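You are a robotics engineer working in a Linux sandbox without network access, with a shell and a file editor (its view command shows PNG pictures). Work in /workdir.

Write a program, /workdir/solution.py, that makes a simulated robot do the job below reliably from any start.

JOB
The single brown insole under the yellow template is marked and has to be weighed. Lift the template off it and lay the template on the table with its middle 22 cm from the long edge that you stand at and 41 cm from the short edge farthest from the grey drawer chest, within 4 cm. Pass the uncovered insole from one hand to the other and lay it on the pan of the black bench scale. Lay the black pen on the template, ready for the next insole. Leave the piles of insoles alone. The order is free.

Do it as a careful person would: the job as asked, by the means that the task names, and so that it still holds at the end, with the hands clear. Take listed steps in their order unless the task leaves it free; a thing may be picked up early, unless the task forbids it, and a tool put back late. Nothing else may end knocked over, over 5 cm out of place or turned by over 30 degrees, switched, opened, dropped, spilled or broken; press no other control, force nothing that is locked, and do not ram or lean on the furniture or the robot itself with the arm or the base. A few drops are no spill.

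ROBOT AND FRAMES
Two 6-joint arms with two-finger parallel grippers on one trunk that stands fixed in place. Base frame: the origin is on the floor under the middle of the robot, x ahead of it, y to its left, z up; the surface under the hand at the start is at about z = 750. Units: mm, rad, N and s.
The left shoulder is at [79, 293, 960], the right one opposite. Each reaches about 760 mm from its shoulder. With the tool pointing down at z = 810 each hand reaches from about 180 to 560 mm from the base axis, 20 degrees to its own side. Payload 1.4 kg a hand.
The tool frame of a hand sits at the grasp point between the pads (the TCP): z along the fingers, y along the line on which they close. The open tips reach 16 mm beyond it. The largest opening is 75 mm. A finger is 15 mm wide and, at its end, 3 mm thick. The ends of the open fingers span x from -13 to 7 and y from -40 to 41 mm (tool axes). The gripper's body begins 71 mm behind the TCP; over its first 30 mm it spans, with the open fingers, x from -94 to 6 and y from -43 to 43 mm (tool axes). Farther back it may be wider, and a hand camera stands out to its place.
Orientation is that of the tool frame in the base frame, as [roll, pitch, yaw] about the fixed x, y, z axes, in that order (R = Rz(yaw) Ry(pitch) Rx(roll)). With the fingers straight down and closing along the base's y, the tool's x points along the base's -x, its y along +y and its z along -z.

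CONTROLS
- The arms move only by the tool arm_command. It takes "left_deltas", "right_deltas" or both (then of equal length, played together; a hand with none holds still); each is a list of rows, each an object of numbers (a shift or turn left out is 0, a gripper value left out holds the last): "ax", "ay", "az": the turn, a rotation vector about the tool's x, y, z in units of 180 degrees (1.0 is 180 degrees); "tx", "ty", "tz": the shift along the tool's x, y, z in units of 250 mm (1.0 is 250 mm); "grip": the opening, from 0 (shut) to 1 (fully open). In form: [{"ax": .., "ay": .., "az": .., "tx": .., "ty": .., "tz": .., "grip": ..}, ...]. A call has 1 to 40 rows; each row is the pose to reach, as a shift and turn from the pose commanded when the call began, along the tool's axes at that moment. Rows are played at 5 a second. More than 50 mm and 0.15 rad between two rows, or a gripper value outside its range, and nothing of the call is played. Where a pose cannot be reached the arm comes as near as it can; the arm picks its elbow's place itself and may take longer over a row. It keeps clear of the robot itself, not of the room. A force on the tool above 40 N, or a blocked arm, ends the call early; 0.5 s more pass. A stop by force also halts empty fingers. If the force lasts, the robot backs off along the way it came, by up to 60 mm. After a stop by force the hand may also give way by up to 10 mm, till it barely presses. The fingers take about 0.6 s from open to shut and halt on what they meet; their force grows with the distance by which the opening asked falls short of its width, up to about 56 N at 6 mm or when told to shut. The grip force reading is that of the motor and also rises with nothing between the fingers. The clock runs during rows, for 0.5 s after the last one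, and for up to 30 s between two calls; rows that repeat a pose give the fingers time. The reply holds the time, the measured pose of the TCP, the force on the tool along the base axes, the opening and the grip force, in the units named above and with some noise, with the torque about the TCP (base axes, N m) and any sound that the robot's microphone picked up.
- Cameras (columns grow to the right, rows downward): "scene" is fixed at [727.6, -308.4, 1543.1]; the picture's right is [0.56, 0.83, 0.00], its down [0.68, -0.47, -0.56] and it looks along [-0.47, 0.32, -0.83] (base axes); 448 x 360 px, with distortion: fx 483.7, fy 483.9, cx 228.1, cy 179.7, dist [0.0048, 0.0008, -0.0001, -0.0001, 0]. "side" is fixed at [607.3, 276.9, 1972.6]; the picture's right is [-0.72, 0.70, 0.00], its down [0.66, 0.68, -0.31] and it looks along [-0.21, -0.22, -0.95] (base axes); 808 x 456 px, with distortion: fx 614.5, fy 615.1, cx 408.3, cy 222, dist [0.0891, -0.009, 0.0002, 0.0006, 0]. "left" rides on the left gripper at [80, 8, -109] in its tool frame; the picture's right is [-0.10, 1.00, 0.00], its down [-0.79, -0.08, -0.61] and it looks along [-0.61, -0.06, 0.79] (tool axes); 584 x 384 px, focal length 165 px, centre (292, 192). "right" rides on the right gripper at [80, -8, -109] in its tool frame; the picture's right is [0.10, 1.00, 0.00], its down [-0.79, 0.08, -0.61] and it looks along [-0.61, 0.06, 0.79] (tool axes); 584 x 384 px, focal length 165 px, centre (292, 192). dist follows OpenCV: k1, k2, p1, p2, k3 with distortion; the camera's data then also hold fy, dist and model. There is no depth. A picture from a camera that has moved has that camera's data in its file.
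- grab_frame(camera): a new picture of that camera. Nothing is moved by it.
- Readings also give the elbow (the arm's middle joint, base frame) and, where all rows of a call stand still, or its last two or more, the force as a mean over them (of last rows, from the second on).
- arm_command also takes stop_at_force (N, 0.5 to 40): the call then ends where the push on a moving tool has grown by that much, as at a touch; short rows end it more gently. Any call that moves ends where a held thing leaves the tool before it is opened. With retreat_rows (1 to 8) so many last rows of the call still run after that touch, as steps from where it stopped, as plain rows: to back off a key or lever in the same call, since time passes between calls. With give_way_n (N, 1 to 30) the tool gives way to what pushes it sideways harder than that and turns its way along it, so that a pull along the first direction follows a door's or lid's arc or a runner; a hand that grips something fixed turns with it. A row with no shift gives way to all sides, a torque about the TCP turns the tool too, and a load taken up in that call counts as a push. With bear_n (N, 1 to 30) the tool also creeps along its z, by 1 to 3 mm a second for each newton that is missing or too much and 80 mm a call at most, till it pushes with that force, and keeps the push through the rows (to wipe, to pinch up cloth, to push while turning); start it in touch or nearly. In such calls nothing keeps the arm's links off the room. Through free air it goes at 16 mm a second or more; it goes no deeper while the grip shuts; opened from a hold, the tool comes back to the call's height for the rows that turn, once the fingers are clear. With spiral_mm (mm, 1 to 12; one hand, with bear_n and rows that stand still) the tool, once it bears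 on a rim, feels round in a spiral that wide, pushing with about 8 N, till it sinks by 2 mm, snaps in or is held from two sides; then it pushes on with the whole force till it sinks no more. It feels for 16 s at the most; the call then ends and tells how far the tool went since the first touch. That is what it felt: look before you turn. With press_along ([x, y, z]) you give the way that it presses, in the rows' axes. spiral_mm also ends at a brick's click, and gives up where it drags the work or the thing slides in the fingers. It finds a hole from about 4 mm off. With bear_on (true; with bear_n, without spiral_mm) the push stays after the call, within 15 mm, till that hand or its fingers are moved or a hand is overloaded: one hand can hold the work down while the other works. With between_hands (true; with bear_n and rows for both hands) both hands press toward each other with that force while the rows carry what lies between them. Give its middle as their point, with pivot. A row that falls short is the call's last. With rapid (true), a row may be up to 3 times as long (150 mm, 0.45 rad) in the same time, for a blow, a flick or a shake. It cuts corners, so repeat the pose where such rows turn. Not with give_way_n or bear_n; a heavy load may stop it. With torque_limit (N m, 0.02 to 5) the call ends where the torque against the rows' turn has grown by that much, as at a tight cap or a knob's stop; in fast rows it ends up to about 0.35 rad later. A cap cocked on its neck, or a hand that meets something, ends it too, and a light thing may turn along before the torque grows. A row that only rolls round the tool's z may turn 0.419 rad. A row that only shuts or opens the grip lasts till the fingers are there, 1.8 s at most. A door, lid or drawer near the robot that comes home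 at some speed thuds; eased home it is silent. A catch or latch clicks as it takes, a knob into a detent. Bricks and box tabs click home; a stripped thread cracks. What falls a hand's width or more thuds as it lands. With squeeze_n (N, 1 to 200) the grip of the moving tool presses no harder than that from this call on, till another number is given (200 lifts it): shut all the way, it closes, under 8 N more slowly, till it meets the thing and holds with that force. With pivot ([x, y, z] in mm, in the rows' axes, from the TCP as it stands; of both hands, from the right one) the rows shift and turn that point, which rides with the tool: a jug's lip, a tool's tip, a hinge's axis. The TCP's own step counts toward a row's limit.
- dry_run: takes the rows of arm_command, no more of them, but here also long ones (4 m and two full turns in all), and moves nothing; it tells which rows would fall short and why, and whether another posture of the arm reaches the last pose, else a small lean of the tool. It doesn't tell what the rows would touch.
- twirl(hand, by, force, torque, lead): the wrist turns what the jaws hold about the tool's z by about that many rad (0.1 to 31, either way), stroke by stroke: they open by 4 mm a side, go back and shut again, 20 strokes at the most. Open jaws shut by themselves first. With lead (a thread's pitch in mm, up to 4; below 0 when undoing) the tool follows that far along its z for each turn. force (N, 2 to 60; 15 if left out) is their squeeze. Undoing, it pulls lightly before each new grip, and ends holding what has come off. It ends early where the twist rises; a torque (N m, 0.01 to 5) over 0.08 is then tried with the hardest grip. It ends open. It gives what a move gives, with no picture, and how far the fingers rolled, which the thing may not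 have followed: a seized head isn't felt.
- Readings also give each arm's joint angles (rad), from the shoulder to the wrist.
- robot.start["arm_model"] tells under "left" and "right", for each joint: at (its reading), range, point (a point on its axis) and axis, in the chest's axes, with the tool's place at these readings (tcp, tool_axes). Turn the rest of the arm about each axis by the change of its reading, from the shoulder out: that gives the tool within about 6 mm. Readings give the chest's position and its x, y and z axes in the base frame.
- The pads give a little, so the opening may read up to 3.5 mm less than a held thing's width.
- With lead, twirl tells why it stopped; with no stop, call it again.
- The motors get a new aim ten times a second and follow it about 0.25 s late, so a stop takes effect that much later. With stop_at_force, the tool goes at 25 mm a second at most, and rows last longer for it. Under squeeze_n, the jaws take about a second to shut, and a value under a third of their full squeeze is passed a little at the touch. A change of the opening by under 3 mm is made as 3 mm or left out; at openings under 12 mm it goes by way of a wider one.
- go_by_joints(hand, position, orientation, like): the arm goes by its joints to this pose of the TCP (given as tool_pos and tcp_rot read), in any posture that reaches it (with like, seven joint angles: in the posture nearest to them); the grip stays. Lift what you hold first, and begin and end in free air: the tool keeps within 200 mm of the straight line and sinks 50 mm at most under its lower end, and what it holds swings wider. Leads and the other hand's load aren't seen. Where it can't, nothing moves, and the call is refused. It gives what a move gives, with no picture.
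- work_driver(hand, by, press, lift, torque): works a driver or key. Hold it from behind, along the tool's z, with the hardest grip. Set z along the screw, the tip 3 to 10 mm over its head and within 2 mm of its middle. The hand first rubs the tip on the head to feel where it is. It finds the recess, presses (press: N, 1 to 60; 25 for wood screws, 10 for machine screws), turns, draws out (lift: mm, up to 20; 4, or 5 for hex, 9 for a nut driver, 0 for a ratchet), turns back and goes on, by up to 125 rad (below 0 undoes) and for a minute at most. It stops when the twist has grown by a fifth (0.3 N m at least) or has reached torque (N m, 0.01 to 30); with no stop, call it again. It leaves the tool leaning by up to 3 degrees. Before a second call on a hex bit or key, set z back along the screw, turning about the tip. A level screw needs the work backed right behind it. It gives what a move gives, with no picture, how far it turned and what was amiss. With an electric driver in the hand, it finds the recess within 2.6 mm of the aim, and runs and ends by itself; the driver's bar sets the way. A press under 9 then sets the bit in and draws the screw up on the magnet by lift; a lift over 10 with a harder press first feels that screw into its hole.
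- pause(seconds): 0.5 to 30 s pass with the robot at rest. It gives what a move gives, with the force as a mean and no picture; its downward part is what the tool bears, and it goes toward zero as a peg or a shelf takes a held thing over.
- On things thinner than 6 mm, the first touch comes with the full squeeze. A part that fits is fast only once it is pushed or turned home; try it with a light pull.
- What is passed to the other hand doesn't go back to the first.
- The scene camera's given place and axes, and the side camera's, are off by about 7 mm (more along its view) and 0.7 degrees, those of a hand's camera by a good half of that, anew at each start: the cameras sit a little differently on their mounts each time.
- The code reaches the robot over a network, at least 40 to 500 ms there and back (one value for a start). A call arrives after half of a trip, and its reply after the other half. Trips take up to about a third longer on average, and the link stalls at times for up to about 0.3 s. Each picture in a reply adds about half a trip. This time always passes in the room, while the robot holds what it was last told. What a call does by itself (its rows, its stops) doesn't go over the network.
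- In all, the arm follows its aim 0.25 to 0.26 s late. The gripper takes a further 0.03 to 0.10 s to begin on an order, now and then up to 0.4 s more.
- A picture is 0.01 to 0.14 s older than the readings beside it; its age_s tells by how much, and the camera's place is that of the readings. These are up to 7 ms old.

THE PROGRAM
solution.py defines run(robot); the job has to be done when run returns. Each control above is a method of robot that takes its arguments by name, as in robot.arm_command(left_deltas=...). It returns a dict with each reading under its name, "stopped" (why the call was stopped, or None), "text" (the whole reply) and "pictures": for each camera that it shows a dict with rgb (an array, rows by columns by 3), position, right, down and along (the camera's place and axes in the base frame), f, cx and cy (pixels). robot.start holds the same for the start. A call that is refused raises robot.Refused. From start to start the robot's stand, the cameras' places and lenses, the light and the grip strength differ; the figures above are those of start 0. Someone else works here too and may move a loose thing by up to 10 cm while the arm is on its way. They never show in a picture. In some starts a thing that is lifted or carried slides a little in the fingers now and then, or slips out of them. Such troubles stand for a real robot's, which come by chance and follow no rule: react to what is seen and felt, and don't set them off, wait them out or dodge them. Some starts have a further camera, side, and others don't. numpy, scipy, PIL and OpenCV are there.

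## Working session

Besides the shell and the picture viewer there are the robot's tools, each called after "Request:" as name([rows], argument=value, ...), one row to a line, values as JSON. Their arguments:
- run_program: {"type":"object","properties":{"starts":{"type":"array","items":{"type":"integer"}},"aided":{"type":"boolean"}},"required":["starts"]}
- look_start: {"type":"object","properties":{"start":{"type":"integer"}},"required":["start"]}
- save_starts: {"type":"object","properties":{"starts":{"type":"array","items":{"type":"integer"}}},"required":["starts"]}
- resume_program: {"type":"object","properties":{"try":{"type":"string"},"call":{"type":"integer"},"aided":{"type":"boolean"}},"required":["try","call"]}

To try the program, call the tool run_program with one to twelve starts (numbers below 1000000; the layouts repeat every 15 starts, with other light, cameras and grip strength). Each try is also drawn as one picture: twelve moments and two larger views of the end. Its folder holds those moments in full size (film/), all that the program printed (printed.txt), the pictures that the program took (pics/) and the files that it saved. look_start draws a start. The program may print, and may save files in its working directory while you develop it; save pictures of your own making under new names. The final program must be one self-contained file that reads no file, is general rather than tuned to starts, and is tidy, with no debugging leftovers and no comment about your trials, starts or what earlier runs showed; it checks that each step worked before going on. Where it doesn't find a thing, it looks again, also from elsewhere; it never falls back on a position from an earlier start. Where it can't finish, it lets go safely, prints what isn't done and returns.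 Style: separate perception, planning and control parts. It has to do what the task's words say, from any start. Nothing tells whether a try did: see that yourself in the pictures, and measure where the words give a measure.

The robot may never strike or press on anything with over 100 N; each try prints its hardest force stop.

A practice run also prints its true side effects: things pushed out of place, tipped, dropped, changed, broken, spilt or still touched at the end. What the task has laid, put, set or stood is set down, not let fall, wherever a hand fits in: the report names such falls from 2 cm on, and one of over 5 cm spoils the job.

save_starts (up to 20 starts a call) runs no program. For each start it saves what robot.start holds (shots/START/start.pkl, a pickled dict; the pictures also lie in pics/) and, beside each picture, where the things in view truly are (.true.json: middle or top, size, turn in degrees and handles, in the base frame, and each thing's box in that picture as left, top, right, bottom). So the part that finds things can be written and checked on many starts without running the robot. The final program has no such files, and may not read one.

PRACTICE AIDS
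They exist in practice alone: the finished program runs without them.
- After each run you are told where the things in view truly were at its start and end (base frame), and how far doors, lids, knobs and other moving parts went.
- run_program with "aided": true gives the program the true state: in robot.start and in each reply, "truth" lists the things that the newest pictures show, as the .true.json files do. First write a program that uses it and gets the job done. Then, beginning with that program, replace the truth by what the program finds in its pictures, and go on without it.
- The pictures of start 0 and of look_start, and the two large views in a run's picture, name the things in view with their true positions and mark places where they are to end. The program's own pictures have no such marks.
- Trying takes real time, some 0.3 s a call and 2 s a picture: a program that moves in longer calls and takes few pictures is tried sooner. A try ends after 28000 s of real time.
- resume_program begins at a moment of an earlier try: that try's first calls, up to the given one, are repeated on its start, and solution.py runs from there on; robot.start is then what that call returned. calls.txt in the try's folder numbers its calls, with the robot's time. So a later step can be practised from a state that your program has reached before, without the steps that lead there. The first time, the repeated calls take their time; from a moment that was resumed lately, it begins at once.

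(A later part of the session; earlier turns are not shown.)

Request:
run_program(starts=[2011,2012,2013,2014,2015,2016,2017,2018], aided=true)

```text
start 2011: the program ran to its end; ended at 463 s after 458 calls; force stops 0; side effects: left marking template was let fall 5 cm into its place; picture: runs/040_start2011/film.png
truly, at the start (base frame, mm): left marking template middle [607.0, 205.0, 759.0], turned -45.0 degrees; table marking spot top [587.0, 21.0, 750.0], turned -135.0 degrees; right insole middle [616.0, 206.0, 756.0], turned -45.0 degrees; bench scale pan top [487.0, -119.0, 768.0], turned -135.0 degrees; pen middle [412.0, 95.0, 755.0], turned -108.0 degrees; bench scale tare button middle [374.0, -84.0, 769.0], slid to -0.0 (shut 0.0, open 2.0); bench scale middle [474.0, -106.0, 759.0], turned -135.0 degrees; marked left insole middle [379.0, -373.0, 805.0], turned 136.0 degrees; marked left insole middle [379.0, -383.0, 818.0], turned 132.0 degrees; marked left insole middle [381.0, -389.0, 824.0], turned 131.0 degrees; marked left insole middle [385.0, -386.0, 812.0], turned 132.0 degrees; marked left insole middle [389.0, -376.0, 793.0], turned 136.0 degrees; marked left insole middle [391.0, -381.0, 799.0], turned 135.0 degrees; marked left insole middle [395.0, -361.0, 768.0], turned 137.0 degrees; marked left insole middle [398.0, -380.0, 787.0], turned 138.0 degrees; marked left insole middle [400.0, -376.0, 775.0], turned 136.0 degrees
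truly, at the end (base frame, mm): left marking template middle [585.0, 55.0, 755.0], turned -47.0 degrees; table marking spot top [587.0, 21.0, 750.0], turned -135.0 degrees; right insole middle [488.0, -126.0, 773.0], turned -137.0 degrees; bench scale pan top [487.0, -119.0, 768.0], turned -135.0 degrees; pen middle [598.0, 41.0, 764.0], turned -46.0 degrees; marked left insole middle [381.0, -389.0, 824.0], turned 131.0 degrees; marked left insole middle [379.0, -383.0, 818.0], turned 132.0 degrees; marked left insole middle [385.0, -386.0, 812.0], turned 132.0 degrees; marked left insole middle [379.0, -373.0, 805.0], turned 136.0 degrees; marked left insole middle [391.0, -381.0, 799.0], turned 135.0 degrees; marked left insole middle [389.0, -376.0, 793.0], turned 136.0 degrees; marked left insole middle [398.0, -380.0, 787.0], turned 138.0 degrees; marked left insole middle [406.0, -379.0, 781.0], turned 138.0 degrees; marked left insole middle [400.0, -376.0, 775.0], turned 136.0 degrees; marked left insole middle [395.0, -361.0, 768.0], turned 137.0 degrees; marked left insole middle [406.0, -370.0, 761.0], turned 142.0 degrees
truly, parts that move: bench scale tare button slides from 0 (shut) to 2 (open) mm: -0 at the start, -0 to -0 on the way, -0 at the end
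drop ('template', '') 0.91; Setback in laying the template at its place on the table: the template slipped out of the left hand.
drop ('insole', 'left') 0.98; Setback in passing the insole from hand to hand onto the scale: the insole slipped out of the left hand.
Setback in passing the insole from hand to hand onto the scale: the insole has moved.
Setback in passing the insole from hand to hand onto the scale: the insole has moved.
drop ('insole', 'right') 0.43; Setback in passing the insole from hand to hand onto the scale: the insole slipped out of the right hand.
drop ('pen', '') 0.06; Setback in laying the pen on the template: the pen slipped out of the left hand.
Done: laying the template at its place on the table
Done: passing the insole from hand to hand onto the scale
Done: laying the pen on the template

start 2012: the program ran to its end; ended at 484 s after 430 calls; force stops 0; side effects: none; picture: runs/040_start2012/film.png
truly, at the start (base frame, mm): left marking template middle [607.0, 63.0, 759.0], turned -45.0 degrees; table marking spot top [587.0, -120.0, 750.0], turned -135.0 degrees; right insole middle [616.0, 64.0, 756.0], turned -45.0 degrees; bench scale pan top [487.0, -260.0, 768.0], turned -135.0 degrees; pen middle [412.0, -47.0, 755.0], turned -108.0 degrees; bench scale tare button middle [374.0, -225.0, 769.0], slid to -0.0 (shut 0.0, open 2.0); bench scale middle [474.0, -247.0, 759.0], turned -135.0 degrees; marked left insole middle [379.0, -514.0, 805.0], turned 136.0 degrees; marked left insole middle [379.0, -524.0, 818.0], turned 132.0 degrees; marked left insole middle [381.0, -531.0, 824.0], turned 131.0 degrees; marked left insole middle [385.0, -528.0, 812.0], turned 132.0 degrees; marked left insole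 middle [389.0, -517.0, 793.0], turned 136.0 degrees; marked left insole middle [391.0, -522.0, 799.0], turned 135.0 degrees; marked left insole middle [395.0, -502.0, 768.0], turned 137.0 degrees; marked left insole middle [398.0, -521.0, 787.0], turned 138.0 degrees; marked left insole middle [400.0, -517.0, 775.0], turned 136.0 degrees
truly, at the end (base frame, mm): left marking template middle [578.0, -91.0, 755.0], turned -47.0 degrees; table marking spot top [587.0, -120.0, 750.0], turned -135.0 degrees; right insole middle [471.0, -257.0, 773.0], turned -136.0 degrees; bench scale pan top [487.0, -260.0, 768.0], turned -135.0 degrees; pen middle [595.0, -101.0, 764.0], turned -45.0 degrees; marked left insole middle [381.0, -531.0, 824.0], turned 131.0 degrees; marked left insole middle [379.0, -524.0, 818.0], turned 132.0 degrees; marked left insole middle [379.0, -514.0, 805.0], turned 136.0 degrees; marked left insole middle [385.0, -528.0, 812.0], turned 132.0 degrees; marked left insole middle [391.0, -522.0, 799.0], turned 135.0 degrees; marked left insole middle [389.0, -517.0, 793.0], turned 136.0 degrees; marked left insole middle [398.0, -521.0, 787.0], turned 138.0 degrees; marked left insole middle [395.0, -502.0, 768.0], turned 137.0 degrees; marked left insole middle [406.0, -520.0, 781.0], turned 138.0 degrees; marked left insole middle [400.0, -517.0, 775.0], turned 136.0 degrees; marked left insole middle [406.0, -512.0, 761.0], turned 142.0 degrees
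truly, parts that move: bench scale tare button slides from 0 (shut) to 2 (open) mm: -0 at the start, -0 to -0 on the way, -0 at the end
drop ('template', '') 0.18; Setback in laying the template at its place on the table: the template slipped out of the left hand.
drop ('insole', 'left') 0.83; Setback in passing the insole from hand to hand onto the scale: the insole slipped out of the left hand.
Setback in passing the insole from hand to hand onto the scale: the insole has moved.
Setback in passing the insole from hand to hand onto the scale: the insole has moved.
drop ('insole', 'right') 0.38; Setback in passing the insole from hand to hand onto the scale: the insole slipped out of the right hand.
drop ('pen', '') 0.25; Setback in laying the pen on the template: the pen slipped out of the left hand.
Done: laying the template at its place on the table
Done: passing the insole from hand to hand onto the scale
Done: laying the pen on the template

start 2013: the program ran to its end; ended at 378 s after 342 calls; force stops 0; side effects: none; picture: runs/040_start2013/film.png
truly, at the start (base frame, mm): left marking template middle [537.0, 134.0, 759.0], turned -45.0 degrees; table marking spot top [516.0, -49.0, 750.0], turned -135.0 degrees; right insole middle [545.0, 135.0, 756.0], turned -45.0 degrees; bench scale pan top [416.0, -190.0, 768.0], turned -135.0 degrees; pen middle [341.0, 24.0, 755.0], turned -108.0 degrees; bench scale tare button middle [303.0, -155.0, 769.0], slid to -0.0 (shut 0.0, open 2.0); bench scale middle [403.0, -177.0, 759.0], turned -135.0 degrees; marked left insole middle [308.0, -444.0, 805.0], turned 136.0 degrees; paper slip middle [576.0, -237.0, 751.0], its own corners [[568.0, -193.0, 750.0], [532.0, -228.0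, 750.0], [585.0, -281.0, 750.0], [620.0, -245.0, 750.0]], 100% lying open; marked left insole middle [308.0, -454.0, 818.0], turned 132.0 degrees; marked left insole middle [324.0, -432.0, 768.0], turned 137.0 degrees; marked left insole middle [311.0, -460.0, 824.0], turned 131.0 degrees; marked left insole middle [318.0, -447.0, 793.0], turned 136.0 degrees; marked left insole middle [314.0, -457.0, 812.0], turned 132.0 degrees; marked left insole middle [321.0, -452.0, 799.0], turned 135.0 degrees; marked left insole middle [327.0, -450.0, 787.0], turned 138.0 degrees
truly, at the end (base frame, mm): left marking template middle [506.0, -23.0, 755.0], turned -45.0 degrees; table marking spot top [516.0, -49.0, 750.0], turned -135.0 degrees; right insole middle [411.0, -186.0, 773.0], turned -135.0 degrees; bench scale pan top [416.0, -190.0, 768.0], turned -135.0 degrees; pen middle [521.0, -34.0, 764.0], turned -45.0 degrees; marked left insole middle [311.0, -460.0, 824.0], turned 131.0 degrees; marked left insole middle [308.0, -454.0, 818.0], turned 132.0 degrees; marked left insole middle [314.0, -457.0, 812.0], turned 132.0 degrees; marked left insole middle [308.0, -444.0, 805.0], turned 136.0 degrees; marked left insole middle [321.0, -452.0, 799.0], turned 135.0 degrees; marked left insole middle [318.0, -447.0, 793.0], turned 136.0 degrees; marked left insole middle [327.0, -450.0, 787.0], turned 138.0 degrees; marked left insole middle [335.0, -449.0, 781.0], turned 138.0 degrees; marked left insole middle [330.0, -446.0, 775.0], turned 136.0 degrees; marked left insole middle [324.0, -432.0, 768.0], turned 137.0 degrees; marked left insole middle [335.0, -441.0, 761.0], turned 142.0 degrees
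truly, parts that move: bench scale tare button slides from 0 (shut) to 2 (open) mm: -0 at the start, -0 to -0 on the way, -0 at the end
drop ('template', '') 0.12; Setback in laying the template at its place on the table: the template slipped out of the left hand.
drop ('insole', 'right') 0.64; Setback in passing the insole from hand to hand onto the scale: the insole slipped out of the right hand.
drop ('pen', '') 0.92; Setback in laying the pen on the template: the pen slipped out of the left hand.
Done: laying the template at its place on the table
Done: passing the insole from hand to hand onto the scale
Done: laying the pen on the template

start 2014: the program ran to its end; ended at 326 s after 332 calls; force stops 0; side effects: none; picture: runs/040_start2014/film.png
truly, at the start (base frame, mm): left marking template middle [572.0, 98.0, 759.0], turned -45.0 degrees; table marking spot top [552.0, -85.0, 750.0], turned -135.0 degrees; right insole middle [580.0, 99.0, 756.0], turned -45.0 degrees; bench scale pan top [451.0, -225.0, 768.0], turned -135.0 degrees; pen middle [376.0, -11.0, 755.0], turned -108.0 degrees; bench scale tare button middle [339.0, -190.0, 769.0], slid to -0.0 (shut 0.0, open 2.0); bench scale middle [438.0, -212.0, 759.0], turned -135.0 degrees; marked left insole middle [344.0, -479.0, 805.0], turned 136.0 degrees; marked left insole middle [344.0, -489.0, 818.0], turned 132.0 degrees; marked left insole middle [346.0, -495.0, 824.0], turned 131.0 degrees; marked left insole middle [349.0, -492.0, 812.0], turned 132.0 degrees; marked left insole middle [354.0, -482.0, 793.0], turned 136.0 degrees; marked left insole middle [359.0, -467.0, 768.0], turned 137.0 degrees; marked left insole middle [356.0, -487.0, 799.0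], turned 135.0 degrees; marked left insole middle [362.0, -486.0, 787.0], turned 138.0 degrees; paper slip middle [612.0, -272.0, 751.0], its own corners [[603.0, -228.0, 750.0], [568.0, -264.0, 750.0], [620.0, -316.0, 750.0], [655.0, -281.0, 750.0]], 100% lying open
truly, at the end (base frame, mm): left marking template middle [545.0, -51.0, 755.0], turned -45.0 degrees; table marking spot top [552.0, -85.0, 750.0], turned -135.0 degrees; right insole middle [450.0, -225.0, 773.0], turned -136.0 degrees; bench scale pan top [451.0, -225.0, 768.0], turned -135.0 degrees; pen middle [556.0, -61.0, 764.0], turned -44.0 degrees; marked left insole middle [346.0, -495.0, 824.0], turned 131.0 degrees; marked left insole middle [344.0, -489.0, 818.0], turned 132.0 degrees; marked left insole middle [344.0, -479.0, 805.0], turned 136.0 degrees; marked left insole middle [349.0, -492.0, 812.0], turned 132.0 degrees; marked left insole middle [356.0, -487.0, 799.0], turned 135.0 degrees; marked left insole middle [354.0, -482.0, 793.0], turned 136.0 degrees; marked left insole middle [362.0, -486.0, 787.0], turned 138.0 degrees; marked left insole middle [370.0, -485.0, 781.0], turned 138.0 degrees; marked left insole middle [359.0, -467.0, 768.0], turned 137.0 degrees; marked left insole middle [365.0, -482.0, 775.0], turned 136.0 degrees; marked left insole middle [371.0, -476.0, 761.0], turned 142.0 degrees
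truly, parts that move: bench scale tare button slides from 0 (shut) to 2 (open) mm: -0 at the start, -0 to -0 on the way, -0 at the end
drop ('template', '') 0.72; Setback in laying the template at its place on the table: the template slipped out of the left hand.
drop ('insole', 'right') 0.80; Setback in passing the insole from hand to hand onto the scale: the insole slipped out of the right hand.
drop ('pen', '') 0.15; Setback in laying the pen on the template: the pen slipped out of the left hand.
Done: laying the template at its place on the table
Done: passing the insole from hand to hand onto the scale
Done: laying the pen on the template

start 2015: the program ran to its end; ended at 371 s after 358 calls; force stops 0; side effects: none; picture: runs/040_start2015/film.png
truly, at the start (base frame, mm): left marking template middle [572.0, 169.0, 759.0], turned -45.0 degrees; table marking spot top [552.0, -14.0, 750.0], turned -135.0 degrees; right insole middle [580.0, 170.0, 756.0], turned -45.0 degrees; bench scale pan top [451.0, -154.0, 768.0], turned -135.0 degrees; pen middle [376.0, 59.0, 755.0], turned -108.0 degrees; bench scale tare button middle [339.0, -119.0, 769.0], slid to -0.0 (shut 0.0, open 2.0); bench scale middle [438.0, -141.0, 759.0], turned -135.0 degrees; marked left insole middle [344.0, -408.0, 805.0], turned 136.0 degrees; marked left insole middle [344.0, -418.0, 818.0], turned 132.0 degrees; marked left insole middle [346.0, -425.0, 824.0], turned 131.0 degrees; marked left insole middle [349.0, -422.0, 812.0], turned 132.0 degrees; marked left insole middle [354.0, -411.0, 793.0], turned 136.0 degrees; marked left insole middle [359.0, -396.0, 768.0], turned 137.0 degrees; marked left insole middle [356.0, -416.0, 799.0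], turned 135.0 degrees; marked left insole middle [363.0, -415.0, 787.0], turned 138.0 degrees; marked left insole middle [365.0, -411.0, 775.0], turned 136.0 degrees
truly, at the end (base frame, mm): left marking template middle [537.0, 20.0, 755.0], turned -47.0 degrees; table marking spot top [552.0, -14.0, 750.0], turned -135.0 degrees; right insole middle [468.0, -172.0, 773.0], turned -152.0 degrees; bench scale pan top [481.0, -162.0, 768.0], turned -155.0 degrees; pen middle [552.0, 7.0, 764.0], turned -47.0 degrees; marked left insole middle [346.0, -425.0, 824.0], turned 131.0 degrees; marked left insole middle [344.0, -418.0, 818.0], turned 132.0 degrees; marked left insole middle [349.0, -422.0, 812.0], turned 132.0 degrees; marked left insole middle [344.0, -408.0, 805.0], turned 136.0 degrees; marked left insole middle [356.0, -416.0, 799.0], turned 135.0 degrees; marked left insole middle [354.0, -411.0, 793.0], turned 136.0 degrees; marked left insole middle [363.0, -415.0, 787.0], turned 138.0 degrees; marked left insole middle [371.0, -414.0, 781.0], turned 138.0 degrees; marked left insole middle [365.0, -411.0, 775.0], turned 136.0 degrees; marked left insole middle [359.0, -396.0, 768.0], turned 137.0 degrees; marked left insole middle [371.0, -405.0, 761.0], turned 142.0 degrees
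truly, parts that move: bench scale tare button slides from 0 (shut) to 2 (open) mm: -0 at the start, -0 to -0 on the way, -0 at the end
drop ('template', '') 0.56; Setback in laying the template at its place on the table: the template slipped out of the left hand.
drop ('insole', 'left') 0.82; Setback in passing the insole from hand to hand onto the scale: the insole slipped out of the left hand.
drop ('insole', 'right') 0.30; Setback in passing the insole from hand to hand onto the scale: the insole slipped out of the right hand.
drop ('pen', '') 0.46; Setback in laying the pen on the template: the pen slipped out of the left hand.
Done: laying the template at its place on the table
Done: passing the insole from hand to hand onto the scale
Done: laying the pen on the template

start 2016: the program ran to its end; ended at 336 s after 342 calls; force stops 0; side effects: scale was pushed out of place; picture: runs/040_start2016/film.png
truly, at the start (base frame, mm): left marking template middle [501.0, 98.0, 759.0], turned -45.0 degrees; table marking spot top [481.0, -85.0, 750.0], turned -135.0 degrees; right insole middle [510.0, 99.0, 756.0], turned -45.0 degrees; bench scale pan top [380.0, -225.0, 768.0], turned -135.0 degrees; pen middle [305.0, -11.0, 755.0], turned -108.0 degrees; bench scale tare button middle [268.0, -190.0, 769.0], slid to -0.0 (shut 0.0, open 2.0); bench scale middle [368.0, -212.0, 759.0], turned -135.0 degrees; marked left insole middle [273.0, -479.0, 805.0], turned 136.0 degrees; marked left insole middle [273.0, -489.0, 818.0], turned 132.0 degrees; paper slip middle [541.0, -272.0, 751.0], its own corners [[532.0, -228.0, 750.0], [497.0, -264.0, 750.0], [549.0, -316.0, 750.0], [585.0, -281.0, 750.0]], 100% lying open; marked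 left insole middle [275.0, -495.0, 824.0], turned 131.0 degrees; marked left insole middle [279.0, -492.0, 812.0], turned 132.0 degrees; marked left insole middle [283.0, -482.0, 793.0], turned 136.0 degrees; marked left insole middle [285.0, -487.0, 799.0], turned 135.0 degrees; marked left insole middle [288.0, -467.0, 768.0], turned 137.0 degrees; marked left insole middle [292.0, -486.0, 787.0], turned 138.0 degrees
truly, at the end (base frame, mm): left marking template middle [462.0, -56.0, 755.0], turned -43.0 degrees; table marking spot top [481.0, -85.0, 750.0], turned -135.0 degrees; right insole middle [400.0, -260.0, 782.0], turned -166.0 degrees; bench scale pan top [430.0, -244.0, 771.0], turned -170.0 degrees; pen middle [480.0, -67.0, 764.0], turned -42.0 degrees; marked left insole middle [275.0, -495.0, 824.0], turned 131.0 degrees; marked left insole middle [273.0, -489.0, 818.0], turned 132.0 degrees; marked left insole middle [279.0, -492.0, 812.0], turned 132.0 degrees; marked left insole middle [273.0, -479.0, 805.0], turned 136.0 degrees; marked left insole middle [285.0, -487.0, 799.0], turned 135.0 degrees; marked left insole middle [283.0, -482.0, 793.0], turned 136.0 degrees; marked left insole middle [292.0, -486.0, 787.0], turned 138.0 degrees; marked left insole middle [300.0, -485.0, 781.0], turned 138.0 degrees; marked left insole middle [294.0, -482.0, 775.0], turned 136.0 degrees; marked left insole middle [288.0, -467.0, 768.0], turned 137.0 degrees; marked left insole middle [300.0, -476.0, 761.0], turned 142.0 degrees
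truly, parts that move: bench scale tare button slides from 0 (shut) to 2 (open) mm: -0 at the start, -0 to -0 on the way, -0 at the end
drop ('template', '') 0.38; Setback in laying the template at its place on the table: the template slipped out of the left hand.
Setback in passing the insole from hand to hand onto the scale: the insole has moved.
drop ('insole', 'left') 0.59; Setback in passing the insole from hand to hand onto the scale: the insole slipped out of the left hand.
drop ('insole', 'right') 0.19; Setback in passing the insole from hand to hand onto the scale: the insole slipped out of the right hand.
drop ('pen', '') 0.43; Setback in laying the pen on the template: the pen slipped out of the left hand.
Done: laying the template at its place on the table
Done: passing the insole from hand to hand onto the scale
Done: laying the pen on the template

start 2017: the program ran to its end; ended at 654 s after 578 calls; force stops 0; side effects: scale was pushed out of place; picture: runs/040_start2017/film.png
truly, at the start (base frame, mm): left marking template middle [607.0, 205.0, 759.0], turned -45.0 degrees; table marking spot top [587.0, 21.0, 750.0], turned -135.0 degrees; right insole middle [616.0, 206.0, 756.0], turned -45.0 degrees; bench scale pan top [487.0, -119.0, 768.0], turned -135.0 degrees; pen middle [412.0, 95.0, 755.0], turned -108.0 degrees; bench scale tare button middle [374.0, -84.0, 769.0], slid to -0.0 (shut 0.0, open 2.0); bench scale middle [474.0, -106.0, 759.0], turned -135.0 degrees; marked left insole middle [379.0, -373.0, 805.0], turned 136.0 degrees; marked left insole middle [379.0, -383.0, 818.0], turned 132.0 degrees; marked left insole middle [381.0, -389.0, 824.0], turned 131.0 degrees; marked left insole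 middle [385.0, -386.0, 812.0], turned 132.0 degrees; marked left insole middle [389.0, -376.0, 793.0], turned 136.0 degrees; marked left insole middle [391.0, -381.0, 799.0], turned 135.0 degrees; marked left insole middle [395.0, -361.0, 768.0], turned 137.0 degrees; marked left insole middle [398.0, -380.0, 787.0], turned 138.0 degrees; marked left insole middle [400.0, -376.0, 775.0], turned 136.0 degrees
truly, at the end (base frame, mm): left marking template middle [569.0, 52.0, 755.0], turned -47.0 degrees; table marking spot top [587.0, 21.0, 750.0], turned -135.0 degrees; right insole middle [480.0, -130.0, 755.0], turned -135.0 degrees; bench scale pan top [448.0, -213.0, 769.0], turned -134.0 degrees; pen middle [586.0, 38.0, 764.0], turned -48.0 degrees; marked left insole middle [381.0, -389.0, 824.0], turned 131.0 degrees; marked left insole middle [379.0, -383.0, 818.0], turned 132.0 degrees; marked left insole middle [385.0, -386.0, 812.0], turned 132.0 degrees; marked left insole middle [379.0, -373.0, 805.0], turned 136.0 degrees; marked left insole middle [391.0, -381.0, 799.0], turned 135.0 degrees; marked left insole middle [389.0, -376.0, 793.0], turned 136.0 degrees; marked left insole middle [398.0, -380.0, 787.0], turned 138.0 degrees; marked left insole middle [406.0, -379.0, 781.0], turned 138.0 degrees; marked left insole middle [400.0, -376.0, 775.0], turned 136.0 degrees; marked left insole middle [395.0, -361.0, 768.0], turned 137.0 degrees; marked left insole middle [406.0, -370.0, 761.0], turned 142.0 degrees
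truly, parts that move: bench scale tare button slides from 0 (shut) to 2 (open) mm: -0 at the start, -0 to -0 on the way, -0 at the end
drop ('template', '') 0.93; Setback in laying the template at its place on the table: the template slipped out of the left hand.
drop ('insole', 'left') 0.39; Setback in passing the insole from hand to hand onto the scale: the insole slipped out of the left hand.
Setback in passing the insole from hand to hand onto the scale: the fingers are not astride the insole.
drop ('insole', 'right') 0.72; Setback in passing the insole from hand to hand onto the scale: the insole slipped out of the right hand.
Setback in passing the insole from hand to hand onto the scale: the insole is not to be seen.
Setback in passing the insole from hand to hand onto the scale: the insole is not to be seen.
Setback in passing the insole from hand to hand onto the scale: the insole is not to be seen.
Setback in passing the insole from hand to hand onto the scale: the insole is not to be seen.
Setback in passing the insole from hand to hand onto the scale: the insole is not to be seen.
drop ('pen', '') 0.49; Setback in laying the pen on the template: the pen slipped out of the left hand.
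Done: laying the template at its place on the table
NOT done: passing the insole from hand to hand onto the scale
Done: laying the pen on the template

start 2018: the program ran to its end; ended at 454 s after 391 calls; force stops 0; side effects: none; picture: runs/040_start2018/film.png
truly, at the start (base frame, mm): left marking template middle [608.0, 63.0, 759.0], turned -45.0 degrees; table marking spot top [587.0, -120.0, 750.0], turned -135.0 degrees; right insole middle [616.0, 64.0, 756.0], turned -45.0 degrees; bench scale pan top [486.0, -260.0, 768.0], turned -135.0 degrees; pen middle [412.0, -47.0, 755.0], turned -108.0 degrees; bench scale tare button middle [374.0, -226.0, 769.0], slid to -0.0 (shut 0.0, open 2.0); bench scale middle [474.0, -247.0, 759.0], turned -135.0 degrees; marked left insole middle [379.0, -514.0, 805.0], turned 136.0 degrees; marked left insole middle [379.0, -524.0, 818.0], turned 132.0 degrees; marked left insole middle [381.0, -531.0, 824.0], turned 131.0 degrees; marked left insole middle [385.0, -528.0, 812.0], turned 132.0 degrees; marked left insole middle [389.0, -517.0, 793.0], turned 136.0 degrees; marked left insole middle [391.0, -522.0, 799.0], turned 135.0 degrees; marked left insole middle [394.0, -502.0, 768.0], turned 137.0 degrees; marked left insole middle [398.0, -521.0, 787.0], turned 138.0 degrees; marked left insole middle [400.0, -517.0, 775.0], turned 136.0 degrees
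truly, at the end (base frame, mm): left marking template middle [583.0, -92.0, 755.0], turned -44.0 degrees; table marking spot top [587.0, -120.0, 750.0], turned -135.0 degrees; right insole middle [490.0, -263.0, 773.0], turned -133.0 degrees; bench scale pan top [486.0, -260.0, 768.0], turned -135.0 degrees; pen middle [602.0, -112.0, 764.0], turned -43.0 degrees; marked left insole middle [379.0, -524.0, 818.0], turned 132.0 degrees; marked left insole middle [381.0, -531.0, 824.0], turned 131.0 degrees; marked left insole middle [379.0, -514.0, 805.0], turned 136.0 degrees; marked left insole middle [385.0, -528.0, 812.0], turned 132.0 degrees; marked left insole middle [391.0, -522.0, 799.0], turned 135.0 degrees; marked left insole middle [389.0, -517.0, 793.0], turned 136.0 degrees; marked left insole middle [398.0, -521.0, 787.0], turned 138.0 degrees; marked left insole middle [394.0, -502.0, 768.0], turned 137.0 degrees; marked left insole middle [406.0, -520.0, 781.0], turned 138.0 degrees; marked left insole middle [400.0, -517.0, 775.0], turned 136.0 degrees; bench scale tare button middle [374.0, -226.0, 769.0], slid to -0.0 (shut 0.0, open 2.0)
truly, parts that move: bench scale tare button slides from 0 (shut) to 2 (open) mm: -0 at the start, -0 to -0 on the way, -0 at the end
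drop ('template', '') 0.49; Setback in laying the template at its place on the table: the template slipped out of the left hand.
Setback in laying the template at its place on the table: the template has moved.
drop ('insole', 'left') 0.93; Setback in passing the insole from hand to hand onto the scale: the insole slipped out of the left hand.
drop ('insole', 'right') 0.75; Setback in passing the insole from hand to hand onto the scale: the insole slipped out of the right hand.
drop ('pen', '') 0.30; Setback in laying the pen on the template: the pen slipped out of the left hand.
Done: laying the template at its place on the table
Done: passing the insole from hand to hand onto the scale
Done: laying the pen on the template
```

```bash
cd /workdir/dev; ls; wc -l src/*.py; cat tr.sh; ls /workdir/runs | tail -20
```

```text
ba.py
base.py
c1.py
crop.py
data.py
e1.py
e2.py
e3.py
e4.py
e5.py
e6.py
e7.py
e8.py
e9.py
f1.py
f2.py
f3.py
fing.py
g1.py
g2.py
g3.py
k1.py
k2.py
kin.py
lib.py
mk.sh
mont.py
o1.py
o2.py
out
pile.py
q1.py
q2.py
sol.py
src
src_bak1
src_bak2
srv.py
summ.py
sumr.py
t1.py
t10.py
t11.py
t12.py
t2.py
t20.py
t21.py
t22.py
t23.py
t24.py
t25.py
t26.py
t27.py
t28.py
t29.py
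t3.py
t30.py
t31.py
t32.py
t33.py
t34.py
t35.py
t36.py
t37.py
t38.py
t4.py
t5.py
t6.py
t7.py
t8.py
t9.py
tile.py
tr.sh
trk.py
v1.py
vl.py
vp.py
   96 src/a_head.py
  541 src/b_perc.py
   10 src/build.py
  236 src/c_plan.py
  176 src/d_ctrl.py
  411 src/e_job.py
    5 src/ed.py
   19 src/x_drop.py
    4 src/x_noside.py
   21 src/x_oor.py
   10 src/x_slide.py
   19 src/x_swing.py
   29 src/x_under.py
   46 src/z_dbg.py
 1623 total
#!/bin/bash
# tr.sh run_start t0 t1 [mv]
f=$(ls /workdir/runs/*$1*/trace.txt | tail -1)
awk -v a=$2 -v b=$3 '$1>=a && $1<=b' $f | { if [ -z "$4" ]; then grep -v '  mv'; else cat; fi; } | cut -c1-170
038_start1005
038_start1006
038_start1007
038_start1009
038_start1022
038_start1037
039_start2002
039_start2003
039_start2005
039_start2010
039_start2011
039_start2012
040_start2011
040_start2012
040_start2013
040_start2014
040_start2015
040_start2016
040_start2017
040_start2018
```

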